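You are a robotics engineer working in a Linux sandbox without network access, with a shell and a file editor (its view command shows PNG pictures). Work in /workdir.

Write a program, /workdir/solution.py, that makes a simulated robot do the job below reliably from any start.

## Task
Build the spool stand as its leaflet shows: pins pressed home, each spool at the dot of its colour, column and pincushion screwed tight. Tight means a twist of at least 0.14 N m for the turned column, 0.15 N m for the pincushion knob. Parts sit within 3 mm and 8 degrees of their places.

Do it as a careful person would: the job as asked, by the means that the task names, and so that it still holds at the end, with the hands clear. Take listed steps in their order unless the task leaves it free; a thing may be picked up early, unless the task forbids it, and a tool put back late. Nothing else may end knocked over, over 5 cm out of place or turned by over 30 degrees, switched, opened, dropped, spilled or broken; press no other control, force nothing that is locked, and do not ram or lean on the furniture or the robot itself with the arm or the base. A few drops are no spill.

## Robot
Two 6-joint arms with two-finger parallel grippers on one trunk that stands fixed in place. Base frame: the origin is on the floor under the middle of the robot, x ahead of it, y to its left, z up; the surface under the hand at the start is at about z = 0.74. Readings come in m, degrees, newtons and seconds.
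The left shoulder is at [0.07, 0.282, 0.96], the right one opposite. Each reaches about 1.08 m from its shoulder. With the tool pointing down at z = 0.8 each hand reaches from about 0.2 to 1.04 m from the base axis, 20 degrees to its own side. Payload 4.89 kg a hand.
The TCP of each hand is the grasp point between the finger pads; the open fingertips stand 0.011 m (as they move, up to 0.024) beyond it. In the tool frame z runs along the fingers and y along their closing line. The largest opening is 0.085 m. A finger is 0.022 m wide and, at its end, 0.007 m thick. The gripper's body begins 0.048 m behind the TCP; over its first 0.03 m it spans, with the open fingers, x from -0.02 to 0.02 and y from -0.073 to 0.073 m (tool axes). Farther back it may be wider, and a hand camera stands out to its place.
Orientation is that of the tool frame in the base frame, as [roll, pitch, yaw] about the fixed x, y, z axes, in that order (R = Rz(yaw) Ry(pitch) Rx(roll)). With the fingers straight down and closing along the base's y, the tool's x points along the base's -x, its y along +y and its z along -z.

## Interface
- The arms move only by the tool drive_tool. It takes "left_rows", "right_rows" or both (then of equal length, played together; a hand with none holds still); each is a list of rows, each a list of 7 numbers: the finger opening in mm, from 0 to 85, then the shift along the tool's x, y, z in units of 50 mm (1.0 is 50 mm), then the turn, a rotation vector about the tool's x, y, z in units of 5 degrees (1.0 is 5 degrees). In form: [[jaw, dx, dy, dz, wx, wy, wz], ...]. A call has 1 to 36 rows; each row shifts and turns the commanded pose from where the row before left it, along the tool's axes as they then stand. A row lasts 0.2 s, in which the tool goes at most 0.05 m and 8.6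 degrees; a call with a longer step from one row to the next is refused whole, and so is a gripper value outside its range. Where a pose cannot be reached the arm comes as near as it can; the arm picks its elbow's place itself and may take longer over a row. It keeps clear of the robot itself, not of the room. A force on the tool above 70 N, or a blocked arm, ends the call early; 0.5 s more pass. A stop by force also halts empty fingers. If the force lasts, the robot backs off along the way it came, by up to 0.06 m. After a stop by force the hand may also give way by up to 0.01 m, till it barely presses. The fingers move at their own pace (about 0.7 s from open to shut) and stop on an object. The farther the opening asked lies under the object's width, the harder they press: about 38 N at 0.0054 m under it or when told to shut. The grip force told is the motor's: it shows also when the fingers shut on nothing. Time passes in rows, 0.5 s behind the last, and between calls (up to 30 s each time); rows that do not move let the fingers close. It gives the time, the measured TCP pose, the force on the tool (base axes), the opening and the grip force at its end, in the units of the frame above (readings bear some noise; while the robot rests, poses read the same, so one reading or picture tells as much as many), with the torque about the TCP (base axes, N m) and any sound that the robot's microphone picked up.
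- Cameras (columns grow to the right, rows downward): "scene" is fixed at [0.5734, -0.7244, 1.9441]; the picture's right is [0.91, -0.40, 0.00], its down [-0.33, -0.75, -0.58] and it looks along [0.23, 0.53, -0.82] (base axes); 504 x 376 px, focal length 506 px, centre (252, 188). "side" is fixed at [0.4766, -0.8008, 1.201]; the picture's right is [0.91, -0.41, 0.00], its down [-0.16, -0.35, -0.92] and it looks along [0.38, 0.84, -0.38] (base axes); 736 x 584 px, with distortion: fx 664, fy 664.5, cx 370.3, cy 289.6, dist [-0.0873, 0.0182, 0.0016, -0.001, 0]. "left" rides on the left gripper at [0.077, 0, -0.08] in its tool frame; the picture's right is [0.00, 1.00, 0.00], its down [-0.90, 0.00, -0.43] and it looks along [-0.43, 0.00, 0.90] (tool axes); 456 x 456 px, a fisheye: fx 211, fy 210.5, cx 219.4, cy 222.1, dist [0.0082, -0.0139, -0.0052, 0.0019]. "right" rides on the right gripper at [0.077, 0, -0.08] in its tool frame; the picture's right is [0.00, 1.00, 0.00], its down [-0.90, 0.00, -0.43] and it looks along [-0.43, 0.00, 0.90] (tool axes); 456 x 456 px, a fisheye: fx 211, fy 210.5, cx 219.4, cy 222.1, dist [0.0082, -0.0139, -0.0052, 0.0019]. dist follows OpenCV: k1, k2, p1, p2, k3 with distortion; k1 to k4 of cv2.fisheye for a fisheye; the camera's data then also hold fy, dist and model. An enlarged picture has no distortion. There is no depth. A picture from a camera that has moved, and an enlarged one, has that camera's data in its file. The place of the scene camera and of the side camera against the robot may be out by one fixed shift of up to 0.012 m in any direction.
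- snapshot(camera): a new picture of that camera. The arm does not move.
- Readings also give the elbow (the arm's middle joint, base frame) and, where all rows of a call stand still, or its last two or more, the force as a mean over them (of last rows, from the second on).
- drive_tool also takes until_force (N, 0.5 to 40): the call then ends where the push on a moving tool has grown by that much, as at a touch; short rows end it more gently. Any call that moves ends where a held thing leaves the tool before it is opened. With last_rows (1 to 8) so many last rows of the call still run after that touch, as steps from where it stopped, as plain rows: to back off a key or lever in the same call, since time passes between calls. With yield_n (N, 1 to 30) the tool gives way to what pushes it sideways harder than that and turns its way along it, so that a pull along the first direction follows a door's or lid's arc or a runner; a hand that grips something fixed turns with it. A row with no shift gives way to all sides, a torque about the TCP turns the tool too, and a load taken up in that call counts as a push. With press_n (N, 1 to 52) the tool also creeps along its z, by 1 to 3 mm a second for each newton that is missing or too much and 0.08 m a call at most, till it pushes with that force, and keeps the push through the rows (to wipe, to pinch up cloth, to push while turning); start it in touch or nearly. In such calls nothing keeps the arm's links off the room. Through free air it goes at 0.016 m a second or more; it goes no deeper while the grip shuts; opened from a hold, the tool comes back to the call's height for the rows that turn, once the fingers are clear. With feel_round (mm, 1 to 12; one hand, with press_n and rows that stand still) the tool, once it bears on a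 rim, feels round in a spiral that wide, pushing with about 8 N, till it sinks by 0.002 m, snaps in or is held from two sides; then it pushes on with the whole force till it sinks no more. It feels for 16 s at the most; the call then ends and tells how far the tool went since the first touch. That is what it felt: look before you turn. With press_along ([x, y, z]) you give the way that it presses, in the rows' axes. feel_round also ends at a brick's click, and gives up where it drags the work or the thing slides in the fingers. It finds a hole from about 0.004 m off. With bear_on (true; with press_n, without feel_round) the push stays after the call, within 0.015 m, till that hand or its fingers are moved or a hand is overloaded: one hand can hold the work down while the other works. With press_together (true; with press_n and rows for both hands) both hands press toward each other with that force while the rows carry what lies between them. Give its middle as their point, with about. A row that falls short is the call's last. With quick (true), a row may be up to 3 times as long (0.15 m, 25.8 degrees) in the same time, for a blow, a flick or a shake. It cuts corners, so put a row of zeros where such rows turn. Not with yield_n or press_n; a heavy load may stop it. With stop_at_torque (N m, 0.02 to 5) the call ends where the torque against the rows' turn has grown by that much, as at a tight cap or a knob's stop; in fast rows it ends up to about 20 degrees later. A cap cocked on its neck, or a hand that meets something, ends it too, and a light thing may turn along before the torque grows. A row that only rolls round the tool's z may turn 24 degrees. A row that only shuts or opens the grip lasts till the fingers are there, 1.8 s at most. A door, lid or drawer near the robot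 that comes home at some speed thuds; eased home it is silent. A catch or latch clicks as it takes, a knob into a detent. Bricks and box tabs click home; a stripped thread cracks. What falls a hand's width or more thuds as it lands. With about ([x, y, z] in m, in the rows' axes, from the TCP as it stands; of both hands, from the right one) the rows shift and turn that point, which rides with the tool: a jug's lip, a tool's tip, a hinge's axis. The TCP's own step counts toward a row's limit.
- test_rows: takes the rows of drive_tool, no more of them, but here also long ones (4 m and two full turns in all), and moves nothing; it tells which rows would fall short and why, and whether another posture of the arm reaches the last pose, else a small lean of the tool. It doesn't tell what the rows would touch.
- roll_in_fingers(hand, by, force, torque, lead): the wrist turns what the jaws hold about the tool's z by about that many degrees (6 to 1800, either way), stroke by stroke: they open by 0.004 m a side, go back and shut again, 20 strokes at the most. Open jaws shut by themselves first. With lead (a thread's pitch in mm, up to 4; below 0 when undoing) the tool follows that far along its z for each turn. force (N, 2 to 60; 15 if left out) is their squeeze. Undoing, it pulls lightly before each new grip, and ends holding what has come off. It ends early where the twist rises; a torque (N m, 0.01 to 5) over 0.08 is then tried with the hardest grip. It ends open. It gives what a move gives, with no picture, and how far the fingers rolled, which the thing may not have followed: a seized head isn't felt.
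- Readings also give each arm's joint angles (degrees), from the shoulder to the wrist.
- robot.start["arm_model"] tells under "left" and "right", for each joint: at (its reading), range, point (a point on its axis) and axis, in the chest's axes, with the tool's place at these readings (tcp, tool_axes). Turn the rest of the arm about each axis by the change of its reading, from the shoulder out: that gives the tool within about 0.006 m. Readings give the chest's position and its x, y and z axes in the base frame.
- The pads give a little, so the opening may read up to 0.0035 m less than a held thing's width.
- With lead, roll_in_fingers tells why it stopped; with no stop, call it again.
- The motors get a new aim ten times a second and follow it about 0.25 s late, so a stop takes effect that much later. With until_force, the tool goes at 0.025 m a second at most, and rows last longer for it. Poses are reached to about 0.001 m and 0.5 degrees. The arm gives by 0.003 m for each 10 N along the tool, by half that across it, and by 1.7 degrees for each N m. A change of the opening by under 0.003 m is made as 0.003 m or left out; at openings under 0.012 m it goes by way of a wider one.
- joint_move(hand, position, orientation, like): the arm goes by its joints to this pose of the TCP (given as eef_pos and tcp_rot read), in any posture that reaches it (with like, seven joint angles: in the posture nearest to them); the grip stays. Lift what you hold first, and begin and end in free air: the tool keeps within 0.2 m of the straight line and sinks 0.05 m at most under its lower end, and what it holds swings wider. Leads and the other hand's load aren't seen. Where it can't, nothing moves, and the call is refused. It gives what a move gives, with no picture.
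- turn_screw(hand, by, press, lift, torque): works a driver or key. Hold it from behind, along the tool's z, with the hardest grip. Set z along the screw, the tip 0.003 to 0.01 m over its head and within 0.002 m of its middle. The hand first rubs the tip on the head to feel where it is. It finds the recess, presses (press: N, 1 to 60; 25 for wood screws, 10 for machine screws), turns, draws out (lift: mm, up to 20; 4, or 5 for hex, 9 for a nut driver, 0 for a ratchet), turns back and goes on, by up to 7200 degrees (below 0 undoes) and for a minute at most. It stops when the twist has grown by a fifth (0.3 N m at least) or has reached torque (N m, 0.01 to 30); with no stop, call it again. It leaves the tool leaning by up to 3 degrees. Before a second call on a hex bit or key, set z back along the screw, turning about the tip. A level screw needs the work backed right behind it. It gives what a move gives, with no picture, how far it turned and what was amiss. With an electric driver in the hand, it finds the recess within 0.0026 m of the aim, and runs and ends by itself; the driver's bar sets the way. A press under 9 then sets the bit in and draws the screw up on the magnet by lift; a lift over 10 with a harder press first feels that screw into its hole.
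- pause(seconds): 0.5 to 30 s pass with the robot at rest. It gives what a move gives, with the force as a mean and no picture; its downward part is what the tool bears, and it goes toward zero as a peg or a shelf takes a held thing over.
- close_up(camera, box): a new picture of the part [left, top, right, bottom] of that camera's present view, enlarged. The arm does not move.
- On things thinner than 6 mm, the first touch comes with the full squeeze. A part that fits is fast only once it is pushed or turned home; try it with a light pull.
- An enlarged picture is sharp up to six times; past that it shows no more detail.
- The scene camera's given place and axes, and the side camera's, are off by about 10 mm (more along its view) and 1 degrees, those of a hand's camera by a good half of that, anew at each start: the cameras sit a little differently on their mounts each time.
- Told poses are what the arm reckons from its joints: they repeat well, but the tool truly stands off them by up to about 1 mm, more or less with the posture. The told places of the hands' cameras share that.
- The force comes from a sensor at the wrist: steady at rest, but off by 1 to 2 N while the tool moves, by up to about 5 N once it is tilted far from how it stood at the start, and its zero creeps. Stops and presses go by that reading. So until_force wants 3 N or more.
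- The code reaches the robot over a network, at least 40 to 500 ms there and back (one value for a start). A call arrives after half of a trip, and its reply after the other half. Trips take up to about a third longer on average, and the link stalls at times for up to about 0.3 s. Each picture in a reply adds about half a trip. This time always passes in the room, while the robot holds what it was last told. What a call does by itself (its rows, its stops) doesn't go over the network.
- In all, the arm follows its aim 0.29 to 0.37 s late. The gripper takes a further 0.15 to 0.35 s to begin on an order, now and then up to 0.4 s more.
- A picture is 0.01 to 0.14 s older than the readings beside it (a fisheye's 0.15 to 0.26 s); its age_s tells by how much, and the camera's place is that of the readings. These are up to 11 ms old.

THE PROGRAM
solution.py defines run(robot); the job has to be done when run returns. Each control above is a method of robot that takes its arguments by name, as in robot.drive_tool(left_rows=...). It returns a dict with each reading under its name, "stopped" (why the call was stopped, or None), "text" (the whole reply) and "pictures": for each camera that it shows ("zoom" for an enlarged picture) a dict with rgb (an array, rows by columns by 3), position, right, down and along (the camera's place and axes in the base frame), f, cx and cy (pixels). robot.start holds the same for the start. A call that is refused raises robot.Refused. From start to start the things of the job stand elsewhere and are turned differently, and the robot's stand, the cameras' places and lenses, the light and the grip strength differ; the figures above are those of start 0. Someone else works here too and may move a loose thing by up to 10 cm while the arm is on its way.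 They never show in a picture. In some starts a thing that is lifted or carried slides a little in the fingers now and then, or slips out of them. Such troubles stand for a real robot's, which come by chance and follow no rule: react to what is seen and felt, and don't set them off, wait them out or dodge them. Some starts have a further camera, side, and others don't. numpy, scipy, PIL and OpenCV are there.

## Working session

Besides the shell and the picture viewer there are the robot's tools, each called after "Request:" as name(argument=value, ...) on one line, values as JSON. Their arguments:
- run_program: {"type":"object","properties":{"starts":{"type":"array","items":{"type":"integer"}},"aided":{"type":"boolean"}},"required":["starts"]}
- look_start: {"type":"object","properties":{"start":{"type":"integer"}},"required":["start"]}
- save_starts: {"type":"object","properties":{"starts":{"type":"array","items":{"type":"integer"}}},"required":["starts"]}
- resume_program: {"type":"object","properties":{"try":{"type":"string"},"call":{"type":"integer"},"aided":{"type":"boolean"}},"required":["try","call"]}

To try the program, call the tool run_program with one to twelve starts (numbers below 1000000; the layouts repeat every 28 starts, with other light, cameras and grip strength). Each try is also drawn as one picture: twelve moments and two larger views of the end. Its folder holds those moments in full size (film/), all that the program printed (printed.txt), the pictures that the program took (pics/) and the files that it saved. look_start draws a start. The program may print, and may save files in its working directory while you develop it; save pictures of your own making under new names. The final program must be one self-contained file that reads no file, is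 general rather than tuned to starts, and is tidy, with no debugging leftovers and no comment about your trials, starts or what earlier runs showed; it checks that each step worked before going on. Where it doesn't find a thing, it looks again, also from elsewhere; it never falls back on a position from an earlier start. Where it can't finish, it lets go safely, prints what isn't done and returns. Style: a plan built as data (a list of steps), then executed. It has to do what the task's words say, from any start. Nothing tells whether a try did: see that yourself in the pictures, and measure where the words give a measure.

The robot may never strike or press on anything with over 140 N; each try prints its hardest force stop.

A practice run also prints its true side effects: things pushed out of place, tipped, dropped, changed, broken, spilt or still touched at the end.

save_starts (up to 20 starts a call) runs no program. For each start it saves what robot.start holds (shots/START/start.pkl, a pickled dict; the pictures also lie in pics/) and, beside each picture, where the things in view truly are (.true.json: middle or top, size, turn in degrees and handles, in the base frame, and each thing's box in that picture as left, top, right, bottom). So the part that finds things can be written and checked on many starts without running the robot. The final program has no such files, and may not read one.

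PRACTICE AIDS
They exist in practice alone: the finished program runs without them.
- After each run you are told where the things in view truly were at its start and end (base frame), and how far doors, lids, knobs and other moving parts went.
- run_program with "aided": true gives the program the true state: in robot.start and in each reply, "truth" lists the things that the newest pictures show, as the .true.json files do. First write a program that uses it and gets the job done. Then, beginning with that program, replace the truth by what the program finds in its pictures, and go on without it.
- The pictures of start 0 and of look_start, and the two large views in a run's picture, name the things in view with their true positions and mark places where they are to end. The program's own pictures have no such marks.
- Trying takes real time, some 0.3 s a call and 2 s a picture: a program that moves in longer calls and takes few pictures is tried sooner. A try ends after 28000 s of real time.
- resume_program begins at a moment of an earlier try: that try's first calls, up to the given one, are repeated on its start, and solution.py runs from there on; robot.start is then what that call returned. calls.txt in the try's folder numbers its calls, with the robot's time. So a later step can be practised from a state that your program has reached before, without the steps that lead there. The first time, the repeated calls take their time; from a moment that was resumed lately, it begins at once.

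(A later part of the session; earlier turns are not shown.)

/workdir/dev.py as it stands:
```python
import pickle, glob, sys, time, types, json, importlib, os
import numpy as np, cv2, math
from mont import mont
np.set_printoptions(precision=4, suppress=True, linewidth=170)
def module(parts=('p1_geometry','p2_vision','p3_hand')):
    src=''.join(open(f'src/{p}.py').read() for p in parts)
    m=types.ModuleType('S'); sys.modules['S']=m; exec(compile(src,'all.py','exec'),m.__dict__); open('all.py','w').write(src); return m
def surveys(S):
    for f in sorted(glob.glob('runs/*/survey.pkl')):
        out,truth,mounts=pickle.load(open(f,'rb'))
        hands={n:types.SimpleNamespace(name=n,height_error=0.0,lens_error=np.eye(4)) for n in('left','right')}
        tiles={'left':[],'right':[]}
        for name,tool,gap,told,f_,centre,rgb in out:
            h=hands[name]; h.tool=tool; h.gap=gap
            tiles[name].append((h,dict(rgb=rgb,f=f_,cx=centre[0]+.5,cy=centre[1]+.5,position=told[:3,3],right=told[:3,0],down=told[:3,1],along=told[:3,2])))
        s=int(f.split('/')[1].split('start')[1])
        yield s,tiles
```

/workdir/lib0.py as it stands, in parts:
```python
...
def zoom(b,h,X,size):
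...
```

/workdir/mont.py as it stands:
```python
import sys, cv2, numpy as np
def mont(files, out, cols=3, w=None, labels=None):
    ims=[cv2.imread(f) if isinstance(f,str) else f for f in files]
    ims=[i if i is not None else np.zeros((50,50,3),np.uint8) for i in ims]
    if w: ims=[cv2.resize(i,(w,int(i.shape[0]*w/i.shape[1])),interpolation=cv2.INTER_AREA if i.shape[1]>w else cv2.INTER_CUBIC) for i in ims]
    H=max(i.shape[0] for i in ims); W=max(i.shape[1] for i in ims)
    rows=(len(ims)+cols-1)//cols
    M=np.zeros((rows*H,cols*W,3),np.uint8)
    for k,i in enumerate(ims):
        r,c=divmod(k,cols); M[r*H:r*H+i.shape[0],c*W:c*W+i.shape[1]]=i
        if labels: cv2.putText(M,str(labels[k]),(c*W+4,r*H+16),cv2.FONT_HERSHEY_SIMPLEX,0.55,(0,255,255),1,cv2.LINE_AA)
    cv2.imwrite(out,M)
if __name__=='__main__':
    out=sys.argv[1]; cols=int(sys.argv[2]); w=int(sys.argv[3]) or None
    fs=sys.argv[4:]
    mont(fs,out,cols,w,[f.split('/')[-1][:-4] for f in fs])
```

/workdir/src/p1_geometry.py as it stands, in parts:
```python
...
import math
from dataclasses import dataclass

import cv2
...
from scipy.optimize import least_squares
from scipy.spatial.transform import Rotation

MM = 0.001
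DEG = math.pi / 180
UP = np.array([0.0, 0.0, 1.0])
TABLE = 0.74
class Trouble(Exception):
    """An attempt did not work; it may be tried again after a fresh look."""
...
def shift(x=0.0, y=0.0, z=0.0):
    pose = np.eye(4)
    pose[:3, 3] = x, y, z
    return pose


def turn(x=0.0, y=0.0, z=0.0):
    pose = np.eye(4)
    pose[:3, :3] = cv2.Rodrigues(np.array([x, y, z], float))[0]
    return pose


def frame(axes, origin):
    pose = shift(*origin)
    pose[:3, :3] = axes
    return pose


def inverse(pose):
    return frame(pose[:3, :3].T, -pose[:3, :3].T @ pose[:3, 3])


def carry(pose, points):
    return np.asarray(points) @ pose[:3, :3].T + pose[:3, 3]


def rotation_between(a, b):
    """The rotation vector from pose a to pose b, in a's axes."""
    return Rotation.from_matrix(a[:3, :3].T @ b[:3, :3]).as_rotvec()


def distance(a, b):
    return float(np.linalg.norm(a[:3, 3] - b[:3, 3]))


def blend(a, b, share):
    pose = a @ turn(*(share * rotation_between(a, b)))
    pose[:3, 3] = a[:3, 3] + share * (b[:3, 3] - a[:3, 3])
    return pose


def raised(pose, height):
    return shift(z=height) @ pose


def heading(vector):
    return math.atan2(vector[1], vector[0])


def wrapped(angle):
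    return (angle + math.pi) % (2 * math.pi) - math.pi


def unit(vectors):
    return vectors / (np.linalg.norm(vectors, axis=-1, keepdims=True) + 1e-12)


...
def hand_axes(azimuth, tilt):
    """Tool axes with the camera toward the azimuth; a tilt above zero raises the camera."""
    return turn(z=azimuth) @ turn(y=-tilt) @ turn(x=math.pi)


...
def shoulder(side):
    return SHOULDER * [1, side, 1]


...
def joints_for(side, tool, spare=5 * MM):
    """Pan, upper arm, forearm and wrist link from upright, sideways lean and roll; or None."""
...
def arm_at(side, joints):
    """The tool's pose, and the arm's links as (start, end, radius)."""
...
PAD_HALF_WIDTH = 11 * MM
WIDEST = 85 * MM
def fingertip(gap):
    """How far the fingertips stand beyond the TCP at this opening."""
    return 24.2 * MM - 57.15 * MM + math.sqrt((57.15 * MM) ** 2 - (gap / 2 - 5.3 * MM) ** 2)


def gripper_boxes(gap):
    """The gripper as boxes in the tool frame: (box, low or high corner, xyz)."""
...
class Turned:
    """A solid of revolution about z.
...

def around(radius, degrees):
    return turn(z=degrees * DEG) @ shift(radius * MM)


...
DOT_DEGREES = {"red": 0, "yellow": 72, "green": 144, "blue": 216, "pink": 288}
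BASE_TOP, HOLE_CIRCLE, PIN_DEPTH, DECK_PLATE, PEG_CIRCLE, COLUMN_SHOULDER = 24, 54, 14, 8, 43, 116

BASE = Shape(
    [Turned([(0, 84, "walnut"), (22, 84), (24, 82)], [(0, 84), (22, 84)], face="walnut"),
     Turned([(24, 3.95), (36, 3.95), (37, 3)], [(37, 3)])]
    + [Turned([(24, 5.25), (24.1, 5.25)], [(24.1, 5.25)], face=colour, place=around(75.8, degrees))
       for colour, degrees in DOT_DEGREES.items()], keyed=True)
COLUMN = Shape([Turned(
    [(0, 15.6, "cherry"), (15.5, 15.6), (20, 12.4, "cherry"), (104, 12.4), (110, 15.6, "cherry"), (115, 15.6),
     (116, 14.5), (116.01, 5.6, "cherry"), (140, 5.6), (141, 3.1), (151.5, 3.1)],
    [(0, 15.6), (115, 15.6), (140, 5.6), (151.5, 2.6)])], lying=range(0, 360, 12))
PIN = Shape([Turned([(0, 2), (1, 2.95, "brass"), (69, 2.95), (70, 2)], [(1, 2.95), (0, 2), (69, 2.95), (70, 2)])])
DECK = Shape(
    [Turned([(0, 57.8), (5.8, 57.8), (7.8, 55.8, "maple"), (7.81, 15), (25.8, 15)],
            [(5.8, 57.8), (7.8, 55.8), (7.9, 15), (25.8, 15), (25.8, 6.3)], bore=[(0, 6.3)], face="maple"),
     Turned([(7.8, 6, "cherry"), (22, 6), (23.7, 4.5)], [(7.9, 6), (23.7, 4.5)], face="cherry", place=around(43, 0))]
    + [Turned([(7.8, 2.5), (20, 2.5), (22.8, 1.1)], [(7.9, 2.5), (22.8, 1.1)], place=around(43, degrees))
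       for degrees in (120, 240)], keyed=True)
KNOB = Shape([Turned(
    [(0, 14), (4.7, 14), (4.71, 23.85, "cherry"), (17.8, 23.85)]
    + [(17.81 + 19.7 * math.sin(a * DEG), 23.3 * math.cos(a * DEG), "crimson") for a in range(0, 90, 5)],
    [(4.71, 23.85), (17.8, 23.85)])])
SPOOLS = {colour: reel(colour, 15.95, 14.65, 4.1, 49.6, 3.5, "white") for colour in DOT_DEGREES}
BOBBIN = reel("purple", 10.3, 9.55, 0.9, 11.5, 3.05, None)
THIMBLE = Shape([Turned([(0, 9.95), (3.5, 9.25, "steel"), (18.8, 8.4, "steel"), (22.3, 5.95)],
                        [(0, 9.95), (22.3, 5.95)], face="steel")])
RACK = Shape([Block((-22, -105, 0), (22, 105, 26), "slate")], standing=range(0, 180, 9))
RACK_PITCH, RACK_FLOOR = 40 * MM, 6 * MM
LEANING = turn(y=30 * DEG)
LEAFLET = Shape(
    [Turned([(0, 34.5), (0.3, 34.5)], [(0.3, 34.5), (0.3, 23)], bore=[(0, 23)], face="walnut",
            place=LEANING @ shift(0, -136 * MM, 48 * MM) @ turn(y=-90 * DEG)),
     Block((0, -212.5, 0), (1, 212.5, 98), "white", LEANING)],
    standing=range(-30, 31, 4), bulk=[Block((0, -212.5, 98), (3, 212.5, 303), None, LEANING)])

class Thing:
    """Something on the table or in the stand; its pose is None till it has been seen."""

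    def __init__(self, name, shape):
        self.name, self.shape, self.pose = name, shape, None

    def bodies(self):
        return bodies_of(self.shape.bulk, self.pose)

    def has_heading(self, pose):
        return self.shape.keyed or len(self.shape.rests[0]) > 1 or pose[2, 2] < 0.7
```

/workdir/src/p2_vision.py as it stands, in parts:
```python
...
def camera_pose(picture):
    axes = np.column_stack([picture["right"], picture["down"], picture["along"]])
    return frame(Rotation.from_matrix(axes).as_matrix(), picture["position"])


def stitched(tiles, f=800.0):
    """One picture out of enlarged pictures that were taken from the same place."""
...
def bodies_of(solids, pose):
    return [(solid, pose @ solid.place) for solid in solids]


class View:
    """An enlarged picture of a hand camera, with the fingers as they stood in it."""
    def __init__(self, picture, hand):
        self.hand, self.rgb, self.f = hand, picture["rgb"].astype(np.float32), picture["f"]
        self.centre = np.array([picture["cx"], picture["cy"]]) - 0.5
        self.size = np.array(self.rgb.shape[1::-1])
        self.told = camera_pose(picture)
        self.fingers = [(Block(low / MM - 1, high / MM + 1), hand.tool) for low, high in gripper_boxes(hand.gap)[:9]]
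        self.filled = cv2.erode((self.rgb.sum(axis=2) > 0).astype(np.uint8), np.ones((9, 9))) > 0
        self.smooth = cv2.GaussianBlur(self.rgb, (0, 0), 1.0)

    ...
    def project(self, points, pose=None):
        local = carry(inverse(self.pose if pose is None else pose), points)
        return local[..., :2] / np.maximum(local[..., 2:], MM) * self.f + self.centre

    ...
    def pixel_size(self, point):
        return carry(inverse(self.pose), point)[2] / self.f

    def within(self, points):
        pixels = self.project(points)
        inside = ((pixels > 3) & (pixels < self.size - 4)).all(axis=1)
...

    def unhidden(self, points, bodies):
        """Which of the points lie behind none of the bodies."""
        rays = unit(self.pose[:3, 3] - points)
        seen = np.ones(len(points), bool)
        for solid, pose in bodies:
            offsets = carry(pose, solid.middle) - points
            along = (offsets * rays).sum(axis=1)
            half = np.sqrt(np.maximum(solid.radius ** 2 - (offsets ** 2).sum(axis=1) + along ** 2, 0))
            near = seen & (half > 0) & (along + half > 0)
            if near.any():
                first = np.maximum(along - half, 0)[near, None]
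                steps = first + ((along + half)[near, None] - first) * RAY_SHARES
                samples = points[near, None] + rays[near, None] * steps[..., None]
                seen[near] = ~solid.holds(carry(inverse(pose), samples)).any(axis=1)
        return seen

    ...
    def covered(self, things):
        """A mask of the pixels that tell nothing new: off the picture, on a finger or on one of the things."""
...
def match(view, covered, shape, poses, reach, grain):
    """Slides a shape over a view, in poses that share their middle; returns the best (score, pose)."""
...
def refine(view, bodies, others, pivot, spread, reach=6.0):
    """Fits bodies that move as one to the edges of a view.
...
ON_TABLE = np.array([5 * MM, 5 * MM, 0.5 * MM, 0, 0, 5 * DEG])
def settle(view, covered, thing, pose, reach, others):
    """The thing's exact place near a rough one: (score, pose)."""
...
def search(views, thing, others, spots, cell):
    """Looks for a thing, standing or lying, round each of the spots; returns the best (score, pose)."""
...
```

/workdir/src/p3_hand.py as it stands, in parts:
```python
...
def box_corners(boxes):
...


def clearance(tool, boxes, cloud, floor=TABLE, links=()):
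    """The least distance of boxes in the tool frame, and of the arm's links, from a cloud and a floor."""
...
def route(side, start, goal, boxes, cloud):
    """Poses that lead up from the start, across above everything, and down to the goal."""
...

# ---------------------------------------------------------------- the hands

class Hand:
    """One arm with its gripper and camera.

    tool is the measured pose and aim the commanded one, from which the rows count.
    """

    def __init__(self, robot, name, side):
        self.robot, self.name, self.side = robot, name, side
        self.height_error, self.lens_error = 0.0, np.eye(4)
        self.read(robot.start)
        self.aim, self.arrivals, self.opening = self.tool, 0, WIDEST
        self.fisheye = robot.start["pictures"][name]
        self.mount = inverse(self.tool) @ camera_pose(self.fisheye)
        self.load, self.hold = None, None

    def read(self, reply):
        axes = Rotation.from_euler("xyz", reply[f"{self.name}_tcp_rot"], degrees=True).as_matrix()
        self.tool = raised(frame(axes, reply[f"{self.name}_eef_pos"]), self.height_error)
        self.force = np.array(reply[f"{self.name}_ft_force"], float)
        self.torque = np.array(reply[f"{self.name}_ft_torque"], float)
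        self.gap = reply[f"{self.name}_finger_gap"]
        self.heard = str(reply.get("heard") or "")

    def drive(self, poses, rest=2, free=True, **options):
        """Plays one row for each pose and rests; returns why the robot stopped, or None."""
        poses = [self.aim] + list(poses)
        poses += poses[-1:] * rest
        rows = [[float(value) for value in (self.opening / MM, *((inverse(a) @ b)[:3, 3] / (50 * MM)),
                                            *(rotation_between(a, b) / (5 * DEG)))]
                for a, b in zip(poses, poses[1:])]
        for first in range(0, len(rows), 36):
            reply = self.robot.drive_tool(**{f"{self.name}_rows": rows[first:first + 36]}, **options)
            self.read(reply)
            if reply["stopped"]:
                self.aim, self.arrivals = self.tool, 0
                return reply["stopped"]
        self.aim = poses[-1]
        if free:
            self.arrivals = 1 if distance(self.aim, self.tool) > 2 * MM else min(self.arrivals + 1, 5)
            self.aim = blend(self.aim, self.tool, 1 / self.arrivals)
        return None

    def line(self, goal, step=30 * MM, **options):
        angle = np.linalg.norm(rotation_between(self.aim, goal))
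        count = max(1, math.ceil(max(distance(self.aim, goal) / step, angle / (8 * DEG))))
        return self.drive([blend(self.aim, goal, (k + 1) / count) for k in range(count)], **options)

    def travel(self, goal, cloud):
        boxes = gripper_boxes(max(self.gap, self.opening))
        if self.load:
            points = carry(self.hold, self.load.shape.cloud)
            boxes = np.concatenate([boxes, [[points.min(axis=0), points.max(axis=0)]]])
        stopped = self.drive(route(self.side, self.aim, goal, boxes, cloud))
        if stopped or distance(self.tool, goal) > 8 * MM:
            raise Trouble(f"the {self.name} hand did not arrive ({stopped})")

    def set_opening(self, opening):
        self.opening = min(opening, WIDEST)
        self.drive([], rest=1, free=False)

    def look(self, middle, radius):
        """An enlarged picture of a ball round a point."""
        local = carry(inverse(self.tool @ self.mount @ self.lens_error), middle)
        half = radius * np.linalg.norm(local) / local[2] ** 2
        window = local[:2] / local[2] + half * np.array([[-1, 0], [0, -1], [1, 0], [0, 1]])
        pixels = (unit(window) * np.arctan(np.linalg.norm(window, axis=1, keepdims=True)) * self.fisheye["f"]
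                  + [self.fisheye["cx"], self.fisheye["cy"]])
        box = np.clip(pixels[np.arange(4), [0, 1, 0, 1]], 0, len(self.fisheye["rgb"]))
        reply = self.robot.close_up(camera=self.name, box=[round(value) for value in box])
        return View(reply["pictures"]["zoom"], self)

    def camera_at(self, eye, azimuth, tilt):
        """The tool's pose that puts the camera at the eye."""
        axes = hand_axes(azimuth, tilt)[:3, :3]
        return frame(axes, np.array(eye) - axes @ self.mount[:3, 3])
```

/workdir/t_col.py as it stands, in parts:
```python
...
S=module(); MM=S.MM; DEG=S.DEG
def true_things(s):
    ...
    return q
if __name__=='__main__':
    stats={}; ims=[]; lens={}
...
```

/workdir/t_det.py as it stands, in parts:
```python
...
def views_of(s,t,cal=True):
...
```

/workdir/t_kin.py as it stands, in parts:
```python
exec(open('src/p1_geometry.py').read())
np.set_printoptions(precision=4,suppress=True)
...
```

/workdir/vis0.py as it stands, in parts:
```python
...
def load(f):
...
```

```bash
cd /workdir; python mont.py tmp/a.png 5 300 runs/001_start0/pics/00[1-9]_zoom.png; python - <<'E'
import glob,json
for f in sorted(glob.glob('runs/005_start7/pics/*zoom.json'))[:3]:
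    d=json.load(open(f)); print({k:v for k,v in d.items() if k not in('right','down','along')})
E
grep -v '^$' runs/007_start20/printed.txt | cut -c1-210 | head -90
```

```text
{'position': [0.6046, 0.0023, 0.9902], 'f': 571.0, 'cx': 230.9, 'cy': 229.8, 'age_s': 0.221}
{'position': [0.7108, 0.0027, 1.0242], 'f': 594.7, 'cx': 225.8, 'cy': 228.2, 'age_s': 0.222}
{'position': [0.8113, 0.0373, 0.9902], 'f': 571.5, 'cx': 230.7, 'cy': 226.4, 'age_s': 0.226}
move left [0.869 0.306 0.95 ] err mm [-0.8  0.  -0.1] deg 0.32 F [0.3, 0.3, -0.5] T [-0.03, 0.06, -0.01] gap 0.0605 None t 2.3 dt 2.0 []
move left [0.869 0.306 0.862] err mm [0.7 0.1 0.1] deg 0.20 F [0.0, -0.3, 0.1] T [0.04, 0.0, 0.0] gap 0.0605 None t 3.6 dt 1.3 []
grip left 0 gap 0.0317 gf 42.5 F [0.0, -0.6, 0.5] None t 5.2
move left [0.869 0.306 0.92 ] err mm [-0.5  0.4 -1. ] deg 0.30 F [-0.5, -0.3, -1.2] T [0.05, -0.07, -0.01] gap 0.0317 None t 6.3 dt 2.4 []
move left [0.811 0.177 0.916] err mm [0.  0.3 1.1] deg 0.51 F [0.1, -0.1, -0.8] T [0.0, 0.01, 0.0] gap 0.0317 None t 9.4 dt 4.0 []
move left [0.811 0.177 0.902] err mm [ 0.1  0.1 -0.2] deg 0.14 F [-0.4, 0.1, -0.4] T [0.01, -0.04, 0.01] gap 0.0317 None t 12.2 dt 4.3 []
move left [0.811 0.177 0.884] err mm [ 0.2 -0.6 13.6] deg 0.22 F [-0.2, -0.6, -0.6] T [-0.08, -0.05, -0.01] gap 0.0317 stopped in row 4 (left hand): the force on the tool changed by as much as was asked; the co
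touch t 13.6 [0.8112, 0.1764, 0.8976] [179.8, 0.1, -15.0] F [-0.2, -0.6, -0.6] T [-0.08, -0.05, -0.01] gap 0.0317 gf 42.9 stop stopped in row 4 (left hand): the force on the tool changed by as much as was asked
turn 0 t 25.9 [0.8113, 0.1766, 0.8886] [179.8, -0.4, 35.0] F [-3.8, 0.1, 12.6] T [-0.13, -0.16, 0.02] gap 0.0317 gf 42.2 stop None []
   truth [('spool stand base', [0.811, 0.178, 0.758], 8.0, 0), ('turned column', [0.811, 0.178, 0.843], 30.0, 0)]
unload t 26.9 [0.8112, 0.1767, 0.8887] [179.7, -0.4, 35.0] F [-1.0, 0.4, 0.3] T [-0.08, -0.07, 0.0] gap 0.0317 gf 43.2 stop None []
open t 28.3 [0.8112, 0.1772, 0.8881] [-179.8, -0.1, 35.0] F [0.2, 0.3, -0.3] T [-0.03, 0.03, 0.02] gap 0.0454 gf 0.1 stop None []
back t 31.6 [0.8111, 0.1772, 0.8881] [-179.8, 0.1, -14.8] F [-0.2, 0.3, 0.4] T [-0.02, -0.02, 0.0] gap 0.0454 gf 0.0 stop None []
grip left 0 gap 0.0317 gf 43.0 F [-0.7, -0.6, 0.2] None t 33.6
turn 1 t 43.5 [0.8115, 0.1768, 0.8867] [179.7, -0.3, 35.4] F [-1.7, -0.5, 14.0] T [-0.01, -0.03, 0.02] gap 0.0317 gf 42.7 stop None []
   truth [('spool stand base', [0.811, 0.178, 0.758], 8.0, 0), ('turned column', [0.812, 0.178, 0.842], 80.0, 0)]
unload t 44.6 [0.8114, 0.1769, 0.8867] [179.7, -0.3, 35.3] F [2.0, -1.2, 2.2] T [-0.05, -0.23, 0.0] gap 0.0317 gf 42.7 stop None []
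open t 45.9 [0.8109, 0.1769, 0.8854] [-179.9, 0.0, 35.3] F [0.3, -0.3, -0.2] T [0.04, 0.04, 0.0] gap 0.0454 gf 0.0 stop None []
back t 49.2 [0.8111, 0.1773, 0.8857] [-179.9, 0.0, -14.6] F [-0.2, -0.1, -0.6] T [0.02, -0.02, 0.0] gap 0.0454 gf 0.1 stop None []
grip left 0 gap 0.0317 gf 42.6 F [-0.1, 0.0, -0.4] None t 50.8
turn 2 t 62.4 [0.8111, 0.1766, 0.8843] [179.8, -0.4, 35.3] F [-3.5, 0.5, 13.4] T [-0.01, -0.08, 0.01] gap 0.0317 gf 43.0 stop None []
   truth [('spool stand base', [0.812, 0.178, 0.758], 8.0, 0), ('turned column', [0.812, 0.178, 0.841], 131.0, 0)]
unload t 63.4 [0.811, 0.1767, 0.8843] [179.7, -0.3, 35.3] F [0.6, -2.5, 1.1] T [-0.13, -0.29, -0.01] gap 0.0317 gf 42.5 stop None []
open t 64.8 [0.8112, 0.177, 0.883] [-179.9, 0.0, 35.3] F [0.3, -0.4, -1.1] T [0.05, 0.04, -0.01] gap 0.0446 gf 0.1 stop None []
back t 68.1 [0.8112, 0.1772, 0.8831] [-179.6, 0.1, -14.7] F [-0.3, -0.1, -0.3] T [0.03, -0.03, -0.02] gap 0.0446 gf 0.1 stop None []
grip left 0 gap 0.0313 gf 42.7 F [0.0, 0.1, -0.3] None t 69.5
turn 3 t 75.9 [0.8121, 0.1772, 0.8825] [-179.7, 0.3, -143.9] F [-0.1, 0.9, 0.8] T [-0.04, 0.02, -0.08] gap 0.0313 gf 42.4 stop stopped in row 17 (left hand): the torque grew by the amount asked; the commanded p
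   truth [('spool stand base', [0.812, 0.178, 0.758], 8.0, 0), ('turned column', [0.812, 0.178, 0.84], 2.0, 0)]
more t 77.4 [0.8122, 0.1773, 0.8825] [-179.6, 0.3, -145.2] F [-0.8, -0.2, -0.5] T [0.02, -0.12, 0.11] gap 0.0313 gf 42.3 stop None []
more t 78.7 [0.8122, 0.1773, 0.8825] [-179.6, 0.3, -147.2] F [-0.9, -0.2, -0.4] T [0.02, -0.13, 0.14] gap 0.0313 gf 43.0 stop None []
more t 80.0 [0.8122, 0.1773, 0.8825] [-179.6, 0.3, -149.0] F [0.1, -0.1, -0.8] T [0.01, 0.02, 0.13] gap 0.0313 gf 42.9 stop None []
more t 81.4 [0.8122, 0.1773, 0.8824] [-179.6, 0.3, -151.2] F [0.5, -0.8, -0.4] T [0.1, 0.05, 0.17] gap 0.0313 gf 42.5 stop None []
more t 82.7 [0.8122, 0.1772, 0.8824] [-179.6, 0.3, -153.0] F [0.1, 0.6, -0.4] T [-0.1, 0.0, 0.17] gap 0.0313 gf 42.5 stop None []
   truth [('spool stand base', [0.812, 0.178, 0.758], 8.0, 0), ('turned column', [0.812, 0.178, 0.84], -7.0, 0)]
unload t 83.8 [0.8121, 0.1773, 0.8869] [-179.7, 0.2, -153.3] F [-0.9, 0.3, -5.1] T [-0.05, -0.12, -0.01] gap 0.0313 gf 42.8 stop None []
   truth [('spool stand base', [0.812, 0.178, 0.764], 8.0, 0), ('turned column', [0.812, 0.178, 0.846], -8.0, 0)]
grip left 50 gap 0.0497 gf 0.1 F [-0.4, -0.2, -0.5] None t 85.4
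move left [0.811 0.177 0.974] err mm [0.1 0.4 0.2] deg 0.00 F [-0.3, 0.4, -0.4] T [-0.05, -0.04, -0.02] gap 0.0497 None t 86.8 dt 1.7 []
move left [0.811 0.177 0.974] err mm [ 0.  -0.6 -0.6] deg 0.17 F [0.2, -0.1, -0.5] T [0.01, 0.04, 0.0] gap 0.0497 None t 88.3 dt 2.2 []
   truth [('spool stand base', [0.812, 0.178, 0.758], 8.0, 0), ('turned column', [0.812, 0.178, 0.84], -7.0, 0)]
move left [0.805 0.436 0.966] err mm [0.1 0.5 1. ] deg 0.32 F [0.0, -0.4, -0.3] T [0.06, -0.01, 0.0] gap 0.0295 None t 91.5 dt 3.4 []
move left [0.805 0.436 0.856] err mm [ 0.1 -0.8  0.3] deg 0.10 F [-0.9, 0.2, -0.4] T [-0.05, -0.12, 0.0] gap 0.0295 None t 92.9 dt 1.4 []
move left [0.805 0.436 0.828] err mm [-0.1  0.2  0. ] deg 0.32 F [0.0, -0.6, 0.4] T [0.07, 0.0, 0.0] gap 0.0295 None t 93.8 dt 1.5 []
grip left 0 gap 0.0061 gf 40.9 F [-0.1, -0.5, -0.1] None t 95.3
move left [0.805 0.436 0.876] err mm [ 0.1  0.1 -0.2] deg 0.10 F [-0.5, 0.3, -0.3] T [-0.04, -0.08, 0.0] gap 0.0061 None t 96.4 dt 1.5 []
move left [0.7259 0.2672 0.884 ] err mm [ 0.  -0.3 -0.1] deg 0.20 F [0.0, -0.4, -0.5] T [0.08, 0.0, 0.0] gap 0.0061 None t 98.6 dt 2.5 []
move left [0.7745 0.2168 0.854 ] err mm [-0.4 -0.5 -0.3] deg 0.22 F [0.0, -0.2, 0.0] T [0.03, 0.01, 0.0] gap 0.0061 None t 99.7 dt 2.0 []
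move left [0.7745 0.2168 0.824 ] err mm [ 0.1 -0.3 19.5] deg 0.14 F [0.3, 0.1, -0.4] T [-0.01, 0.04, 0.01] gap 0.0061 stopped in row 8 (left hand): the force on the tool changed by as much as was asked; the com
touch t 102.0 [0.7746, 0.2165, 0.8435] [180.0, -0.1, 104.1] F [0.3, 0.1, -0.4] T [-0.01, 0.04, 0.01] gap 0.0061 gf 40.9 stop stopped in row 8 (left hand): the force on the tool changed by as much as was asked; 
push t 103.4 [0.7745, 0.2166, 0.8422] [180.0, -0.1, 104.1] F [-0.3, 0.1, 0.8] T [-0.03, 0.03, 0.0] gap 0.0061 gf 40.9 stop None []
push t 104.7 [0.7745, 0.2166, 0.8412] [180.0, -0.1, 104.1] F [-0.4, -0.2, 2.3] T [0.02, 0.02, 0.01] gap 0.0061 gf 40.5 stop None []
push t 106.0 [0.7746, 0.2162, 0.8385] [180.0, -0.1, 104.1] F [0.6, -0.2, 1.7] T [-0.01, 0.05, 0.01] gap 0.0061 gf 40.9 stop None []
push t 107.3 [0.7743, 0.2163, 0.8377] [180.0, -0.1, 104.1] F [-0.4, -0.4, 4.1] T [0.06, 0.04, 0.01] gap 0.0061 gf 41.3 stop None []
push t 108.7 [0.7744, 0.2166, 0.8366] [180.0, -0.2, 104.1] F [-0.9, -0.2, 7.0] T [0.07, 0.1, 0.02] gap 0.0061 gf 40.5 stop None []
push t 110.0 [0.7746, 0.2164, 0.836] [180.0, -0.2, 104.1] F [-1.4, 0.0, 9.4] T [0.06, 0.09, 0.02] gap 0.0061 gf 41.2 stop None []
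push t 111.3 [0.7749, 0.2163, 0.8353] [180.0, -0.2, 104.1] F [-1.5, 0.1, 11.7] T [0.07, 0.14, 0.01] gap 0.0061 gf 40.9 stop None []
push t 112.7 [0.7745, 0.2165, 0.8313] [179.8, 0.0, 104.1] F [-1.1, -0.2, 8.2] T [-0.03, -0.13, 0.01] gap 0.0061 gf 41.1 stop None ['heard']
push t 114.0 [0.7749, 0.2164, 0.8313] [179.9, -0.2, 104.1] F [-2.9, 0.7, 12.4] T [-0.01, -0.01, 0.01] gap 0.0061 gf 40.9 stop None []
push t 115.3 [0.7753, 0.2164, 0.8315] [179.9, -0.1, 104.1] F [-3.3, 0.6, 16.6] T [0.02, 0.04, 0.02] gap 0.0061 gf 40.7 stop None []
push t 116.7 [0.7752, 0.2164, 0.8314] [179.8, 0.0, 104.1] F [-2.9, 0.2, 18.5] T [-0.03, -0.01, 0.01] gap 0.0061 gf 41.7 stop None []
push t 118.0 [0.7755, 0.2161, 0.8312] [179.8, 0.0, 104.1] F [-3.0, -0.2, 22.0] T [-0.03, 0.04, 0.03] gap 0.0061 gf 40.9 stop None []
push t 119.3 [0.7757, 0.2158, 0.8291] [179.9, 0.1, 104.1] F [-3.0, -0.1, 22.6] T [-0.15, 0.14, 0.01] gap 0.0061 gf 39.8 stop None []
push t 120.6 [0.7753, 0.2152, 0.8271] [179.9, 0.1, 104.1] F [-2.7, -0.8, 22.3] T [-0.05, 0.17, 0.02] gap 0.0061 gf 41.0 stop None []
unload t 121.7 [0.7746, 0.2158, 0.8276] [-180.0, 0.2, 104.1] F [0.0, -2.2, 3.4] T [-0.07, -0.09, 0.01] gap 0.0061 gf 40.3 stop None []
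grip left 25 gap 0.0248 gf 0.1 F [-0.4, -0.3, -0.1] None t 123.5
move left [0.7745 0.2168 0.974 ] err mm [ 0.1  0.7 -1.8] deg 0.14 F [-0.2, -0.2, -1.0] T [0.04, 0.0, 0.01] gap 0.0248 None t 125.0 dt 1.2 []
   truth [('spool stand base', [0.812, 0.178, 0.758], 8.0, 0), ('pink quilting spool', [0.916, -0.153, 0.765], -125.0, 0), ('pincushion knob', [0.674, -0.155, 0.759], 120.0, 0), ('brass spool pin', [0.802, 0.47
move left [0.811 0.177 0.974] err mm [ 0.1 -0.4 -0.1] deg 0.25 F [-0.8, 0.2, -0.4] T [-0.02, -0.1, 0.0] gap 0.05 None t 130.1 dt 4.3 []
move left [0.811 0.177 0.886] err mm [0.7 0.7 0.3] deg 0.47 F [-0.1, -0.1, -0.4] T [0.01, -0.03, 0.0] gap 0.05 None t 131.4 dt 1.3 []
grip left 0 gap 0.0317 gf 43.0 F [2.2, 0.8, 0.2] None t 133.4
more t 135.3 [0.8121, 0.1771, 0.8865] [-179.3, 0.2, -93.9] F [-3.8, 1.7, 30.9] T [-0.06, 0.02, 0.22] gap 0.0317 gf 42.7 stop None []
more t 137.3 [0.8121, 0.1771, 0.8865] [-179.2, 0.2, -97.5] F [-3.0, 1.4, 30.9] T [-0.01, 0.12, 0.25] gap 0.0317 gf 42.8 stop None []
more t 139.2 [0.8121, 0.177, 0.8864] [-179.1, 0.4, -101.5] F [-2.9, 1.4, 28.8] T [-0.05, 0.07, 0.26] gap 0.0317 gf 43.2 stop None []
more t 141.1 [0.8123, 0.177, 0.8849] [-179.3, 0.3, -105.6] F [-2.9, 1.6, 28.4] T [-0.05, 0.03, 0.33] gap 0.0317 gf 43.0 stop None []
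more t 143.1 [0.8122, 0.1768, 0.8827] [-179.2, 0.5, -109.6] F [-3.4, 0.7, 28.3] T [0.06, -0.01, 0.25] gap 0.0317 gf 43.1 stop None []
more t 145.0 [0.8124, 0.1767, 0.8806] [-179.4, 0.4, -113.9] F [-2.7, 0.7, 28.6] T [0.07, 0.07, 0.14] gap 0.0317 gf 43.1 stop None []
more t 146.9 [0.8125, 0.1765, 0.8786] [-179.3, 0.2, -118.1] F [-4.1, 1.7, 28.5] T [0.02, -0.02, 0.07] gap 0.0313 gf 42.8 stop None []
more t 148.8 [0.8123, 0.1768, 0.8771] [-179.2, 0.5, -121.6] F [-4.1, 1.8, 28.6] T [-0.02, -0.02, 0.26] gap 0.031 gf 42.3 stop None []
more t 150.8 [0.8124, 0.1768, 0.8755] [-179.4, 0.8, -125.3] F [-3.9, 1.1, 29.6] T [0.01, 0.06, 0.42] gap 0.0313 gf 42.6 stop None []
more t 152.7 [0.8125, 0.1766, 0.8732] [-179.5, 0.6, -129.9] F [-1.3, 0.5, 28.6] T [0.02, 0.01, 0.23] gap 0.0313 gf 42.8 stop None []
more t 154.6 [0.8126, 0.1766, 0.8712] [-179.5, 0.6, -133.8] F [-2.1, 1.4, 28.8] T [-0.11, -0.06, 0.16] gap 0.0313 gf 42.4 stop None []
more t 156.5 [0.8124, 0.1765, 0.8691] [-179.7, 0.7, -137.8] F [-0.1, 0.6, 27.7] T [-0.08, 0.04, 0.14] gap 0.0313 gf 43.0 stop None []
more t 158.5 [0.8126, 0.1766, 0.8671] [-179.5, 0.8, -141.7] F [0.5, 0.3, 27.5] T [-0.01, 0.08, 0.28] gap 0.032 gf 41.9 stop None []
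more t 160.4 [0.8127, 0.1767, 0.8669] [-179.5, 0.9, -144.7] F [-0.2, 0.8, 29.9] T [-0.12, 0.06, 0.66] gap 0.031 gf 42.9 stop None []
   truth [('spool stand base', [0.812, 0.178, 0.758], 8.0, 0), ('turned column', [0.812, 0.178, 0.84], -20.0, 0)]
```

View /workdir/tmp/a.png

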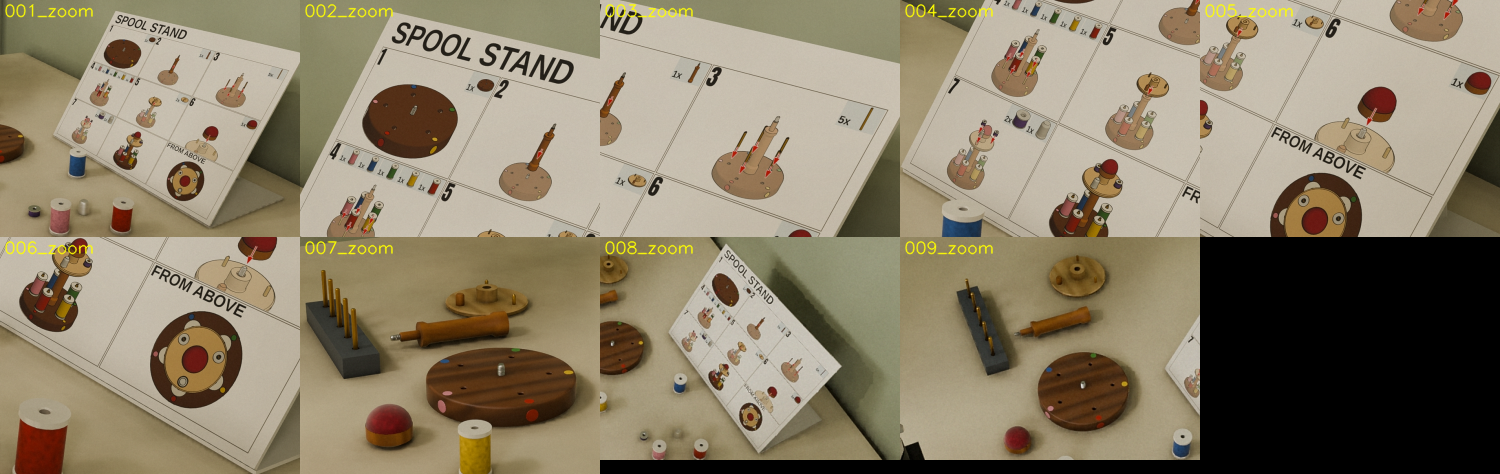

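```bash
cd /workdir; python - <<'E'
import re
p=open('src/p1_geometry.py').read()
p=p.replace('[Turned([(0, 84, "walnut"), (22, 84), (24, 82)], [(0, 84), (22, 84)], face="walnut"),','[Turned([(0, 83.3, "walnut"), (22.4, 83.3), (24, 82)], [(0.5, 83.3), (22.4, 83.3)], face="walnut"),')
p=p.replace('around(75.8, degrees)','around(75.9, degrees)')
p=p.replace('''BASE_TOP, HOLE_CIRCLE, PIN_DEPTH, DECK_PLATE, PEG_CIRCLE, COLUMN_SHOULDER = 24, 54, 14, 8, 43, 116
''','')
p=p.replace('''def around(radius, degrees):
    return turn(z=degrees * DEG) @ shift(radius * MM)
''','''def around(radius, degrees, height=0.0):
    return turn(z=degrees * DEG) @ shift(radius * MM, 0, height * MM)
''')
p=p.replace('RACK_PITCH, RACK_FLOOR = 40 * MM, 6 * MM\n','RACK_SLOTS = [shift(0, y * MM, 6 * MM) for y in (-80, -40, 0, 40, 80)]\n')
p=p[:p.index('class Thing:')]+'''class Thing:
    """Something on the table, in a hand or in the stand.

    seat is its pose on its host, or in the room if it has none, and None till it has been seen.
    """

    def __init__(self, name, shape):
        self.name, self.shape = name, shape
        self.host, self.seat, self.fast = None, None, False

    @property
    def pose(self):
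        return self.seat if self.host is None else self.host.pose @ self.seat

    @property
    def middle(self):
        return carry(self.pose, self.shape.middle)

    def put(self, pose, host=None):
        self.host, self.seat = host, pose if host is None else inverse(host.pose) @ pose

    def rides_on(self, other):
        return self.host is other or isinstance(self.host, Thing) and self.host.rides_on(other)

    def bodies(self):
        return bodies_of(self.shape.bulk, self.pose)

    def has_heading(self, pose):
        return self.shape.keyed or len(self.shape.rests[0]) > 1 or abs(pose[2, 2]) < 0.7
'''
p=p.replace("from dataclasses import dataclass\n","from dataclasses import dataclass, replace\n")
open('src/p1_geometry.py','w').write(p)

p=open('src/p3_hand.py').read()
p=p[:p.index('class Hand:')]+'''class Hand:
    """One arm with its gripper and camera.

    pose is the tool's measured pose and aim the commanded one, from which the rows count.
    """

    def __init__(self, robot, name, side):
        self.robot, self.name, self.side = robot, name, side
        self.height_error, self.lens_error, self.table_colour = 0.0, np.eye(4), None
        self.force_zero, self.torque_zero = np.zeros(3), np.zeros(3)
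        self.read(robot.start)
        self.aim, self.arrivals, self.opening = self.pose, 0, WIDEST
        self.fisheye = robot.start["pictures"][name]
        self.mount = inverse(self.pose) @ camera_pose(self.fisheye)
        self.load, self.parked = None, False

    def read(self, reply):
        axes = Rotation.from_euler("xyz", reply[f"{self.name}_tcp_rot"], degrees=True).as_matrix()
        self.pose = raised(frame(axes, reply[f"{self.name}_eef_pos"]), self.height_error)
        self.force = reply[f"{self.name}_ft_force"] - self.force_zero
        self.torque = reply[f"{self.name}_ft_torque"] - self.torque_zero
        self.gap = reply[f"{self.name}_finger_gap"]
        self.heard = str(reply.get("heard") or "")

    def drive(self, poses, rest=2, free=True, **options):
        """Plays one row for each pose and rests; returns why the robot stopped, or None."""
        poses = [self.aim] + list(poses)
        poses += poses[-1:] * rest
        rows = [[round(float(value), 6) for value in (self.opening / MM, *((inverse(a) @ b)[:3, 3] / (50 * MM)),
                                                      *(rotation_between(a, b) / (5 * DEG)))]
                for a, b in zip(poses, poses[1:])]
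        for first in range(0, len(rows), 36):
            try:
                reply = self.robot.drive_tool(**{f"{self.name}_rows": rows[first:first + 36]}, **options)
            except self.robot.Refused as refusal:
                raise Trouble(f"the robot refused a move: {refusal}") from refusal
            self.read(reply)
            if reply["stopped"]:
                self.aim, self.arrivals = self.pose, 0
                return reply["stopped"]
            self.aim = poses[min(first + 36, len(rows))]
        if free:
            self.arrivals = 1 if distance(self.aim, self.pose) > 2 * MM else min(self.arrivals + 1, 5)
            self.aim = blend(self.aim, self.pose, 1 / self.arrivals)
        return None

    def line(self, goal, step=30 * MM, **options):
        angle = np.linalg.norm(rotation_between(self.aim, goal))
        count = max(1, math.ceil(max(distance(self.aim, goal) / step, angle / (8 * DEG))))
        return self.drive([blend(self.aim, goal, (k + 1) / count) for k in range(count)], **options)

    def go(self, goal, **options):
        """A straight move that nothing may stop."""
        stopped = self.line(goal, **options)
        if stopped:
            raise Trouble(f"the {self.name} hand was stopped: {stopped}")

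    def travel(self, goal, cloud):
        boxes = gripper_boxes(max(self.gap, self.opening))
        if self.load:
            points = carry(self.load.seat, self.load.shape.cloud)
            boxes = np.concatenate([boxes, [[points.min(axis=0), points.max(axis=0)]]])
        stopped = self.drive(route(self.side, self.aim, goal, boxes, cloud))
        if stopped or distance(self.pose, goal) > 8 * MM:
            raise Trouble(f"the {self.name} hand did not arrive: {stopped}")

    def set_opening(self, opening):
        self.opening = min(opening, WIDEST)
        self.drive([], rest=1, free=False)

    def tare(self):
        """Takes what the wrist feels in free air as its zero."""
        self.drive([], rest=3, free=False)
        self.force_zero, self.torque_zero = self.force_zero + self.force, self.torque_zero + self.torque
        self.force, self.torque = np.zeros(3), np.zeros(3)

    def press(self, force, poses=(), rest=8, **options):
        """Pushes straight down with this force while the rows play; returns why it stopped, or None."""
        stopped = self.drive(poses, rest, free=False, press_n=float(max(1.0, force + self.force_zero[2])),
                             press_along=[float(value) for value in -self.aim[2, :3]], **options)
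        self.aim, self.arrivals = self.pose, 0
        return stopped

    def ease(self):
        """Takes the push off what the hand presses on."""
        for _ in range(3):
            if self.force[2] < 2.0:
                break
            self.drive([raised(self.aim, min(self.force[2], 25) * GIVE)], free=False)
            self.aim, self.arrivals = self.pose, 0

    def picture(self, low, high):
        """An enlarged picture of the rays between two corners, given as slopes in the camera's axes."""
        (left, top), (right, bottom), (u, v) = low, high, (np.array(low) + high) / 2
        window = np.array([[left, v], [u, top], [right, v], [u, bottom]])
        pixels = (unit(window) * np.arctan(np.linalg.norm(window, axis=1, keepdims=True)) * self.fisheye["f"]
                  + [self.fisheye["cx"], self.fisheye["cy"]])
        box = np.clip(pixels[np.arange(4), [0, 1, 0, 1]], 0, len(self.fisheye["rgb"]))
        try:
            return self.robot.close_up(camera=self.name, box=[round(value) for value in box])["pictures"]["zoom"]
        except self.robot.Refused as refusal:
            raise Trouble(f"the robot refused a picture: {refusal}") from refusal

    def look(self, middle, radius):
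        """A view of a ball round a point."""
        local = carry(inverse(self.pose @ self.mount @ self.lens_error), middle)
        half = radius * np.linalg.norm(local) / local[2] ** 2
        return View(self.picture(local[:2] / local[2] - half, local[:2] / local[2] + half), self)

    def panorama(self):
        """A wide view of all that lies before the fingers."""
        centres = [np.array(centre) for centre in itertools.product((-0.54, 0.0, 0.54), (-0.52, 0.0))]
        return View(stitched([self.picture(centre - 0.33, centre + 0.33) for centre in centres]), self)

    def camera_at(self, eye, axes):
        """The tool's pose with these axes that puts the camera at the eye."""
        return frame(axes[:3, :3], np.array(eye) - axes[:3, :3] @ self.mount[:3, 3])
'''
p=p.replace('''# ---------------------------------------------------------------- the hands

''','''# ---------------------------------------------------------------- the hands

GIVE = 0.42 * MM


''')
open('src/p3_hand.py','w').write(p)
p=open('src/p2_vision.py').read()
p=p.replace('hand.tool)','hand.pose)')
open('src/p2_vision.py','w').write(p)
E
sed -i 's/h.tool=tool/h.pose=tool/' dev.py
cat > src/p4_bench.py <<'E'


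# ---------------------------------------------------------------- knowing where things are

THINGS = {
    "leaflet": LEAFLET, "base": BASE, "rack": RACK, "column": COLUMN, "deck": DECK,
    **{f"pin {number}": PIN for number in range(1, 6)},
    **{f"{colour} spool": shape for colour, shape in SPOOLS.items()},
    "knob": KNOB, "bobbin 1": BOBBIN, "bobbin 2": BOBBIN, "thimble": THIMBLE}
LANDMARKS = ("leaflet", "base", "rack", "column")

# Where the left camera stands for a survey, and the tool's tilt; the right one stands opposite.
VIEWPOINTS = [((0.38, 0.26, 1.22), -25 * DEG), ((0.64, 0.26, 1.16), 0.0), ((0.78, 0.20, 1.16), -6 * DEG)]
PARKING = np.array([0.42, 0.40, 1.10])
SURE, LIKELY = 0.5, 0.38


def grid(xs, ys, zs):
    return np.array(list(itertools.product(xs, ys, zs)))


class Bench:
    """The hands and the things, and the looking that keeps their places true."""

    def __init__(self, robot):
        self.hands = [Hand(robot, "left", 1), Hand(robot, "right", -1)]
        self.things = {name: Thing(name, shape) for name, shape in THINGS.items()}

    def others(self, *things):
        return [other for other in self.things.values() if other.seat is not None and other not in things]

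    def with_riders(self, thing):
        return [thing] + [other for other in self.things.values() if other.rides_on(thing)]

    def cloud(self, *things):
        """Points on everything but these things and the hands' loads, and on the walls that may stand beside them."""
        known = self.others(*things, *(hand.load for hand in self.hands))
        sides = [other.pose[1, 3] for other in self.others()] + [-0.44, 0.44]
        walls = grid(np.arange(0.2, 1.3, 0.05), (min(sides) - 0.22, max(sides) + 0.22), np.arange(TABLE, 1.5, 0.05))
        return np.concatenate([walls] + [carry(other.pose, other.shape.cloud) for other in known])

    def park(self, hand):
        if not hand.parked:
            hand.travel(shift(*PARKING * [1, hand.side, 1]) @ hand_axes(math.pi, 0), self.cloud())
            hand.parked = True

    def fly(self, hand, goal):
        """Brings a hand to a pose above the things, with the other hand out of its way."""
        self.park(next(other for other in self.hands if other is not hand))
        hand.parked = False
        hand.travel(goal, self.cloud())

    def fit(self, view, thing, spread, reach, pivot=None):
        """Corrects a thing's pose, with all that is fast on it, by a view; returns how well it then fits."""
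        group = [part for part in self.with_riders(thing) if part is thing or part.fast]
        motion, share = refine(
            view, [body for part in group for body in bodies_of(part.shape.solids, part.pose)],
            [body for other in self.others(*group) for body in other.bodies()],
            shift(*thing.middle) if pivot is None else pivot, spread, max(4.0, reach / view.pixel_size(thing.middle)))
        if share > SURE:
            thing.put(motion @ thing.pose, thing.host)
        return share

    def recognise(self, views, thing):
        """A loose thing in wide views, near its last place or else anywhere: (score, pose)."""
        group = self.with_riders(thing)
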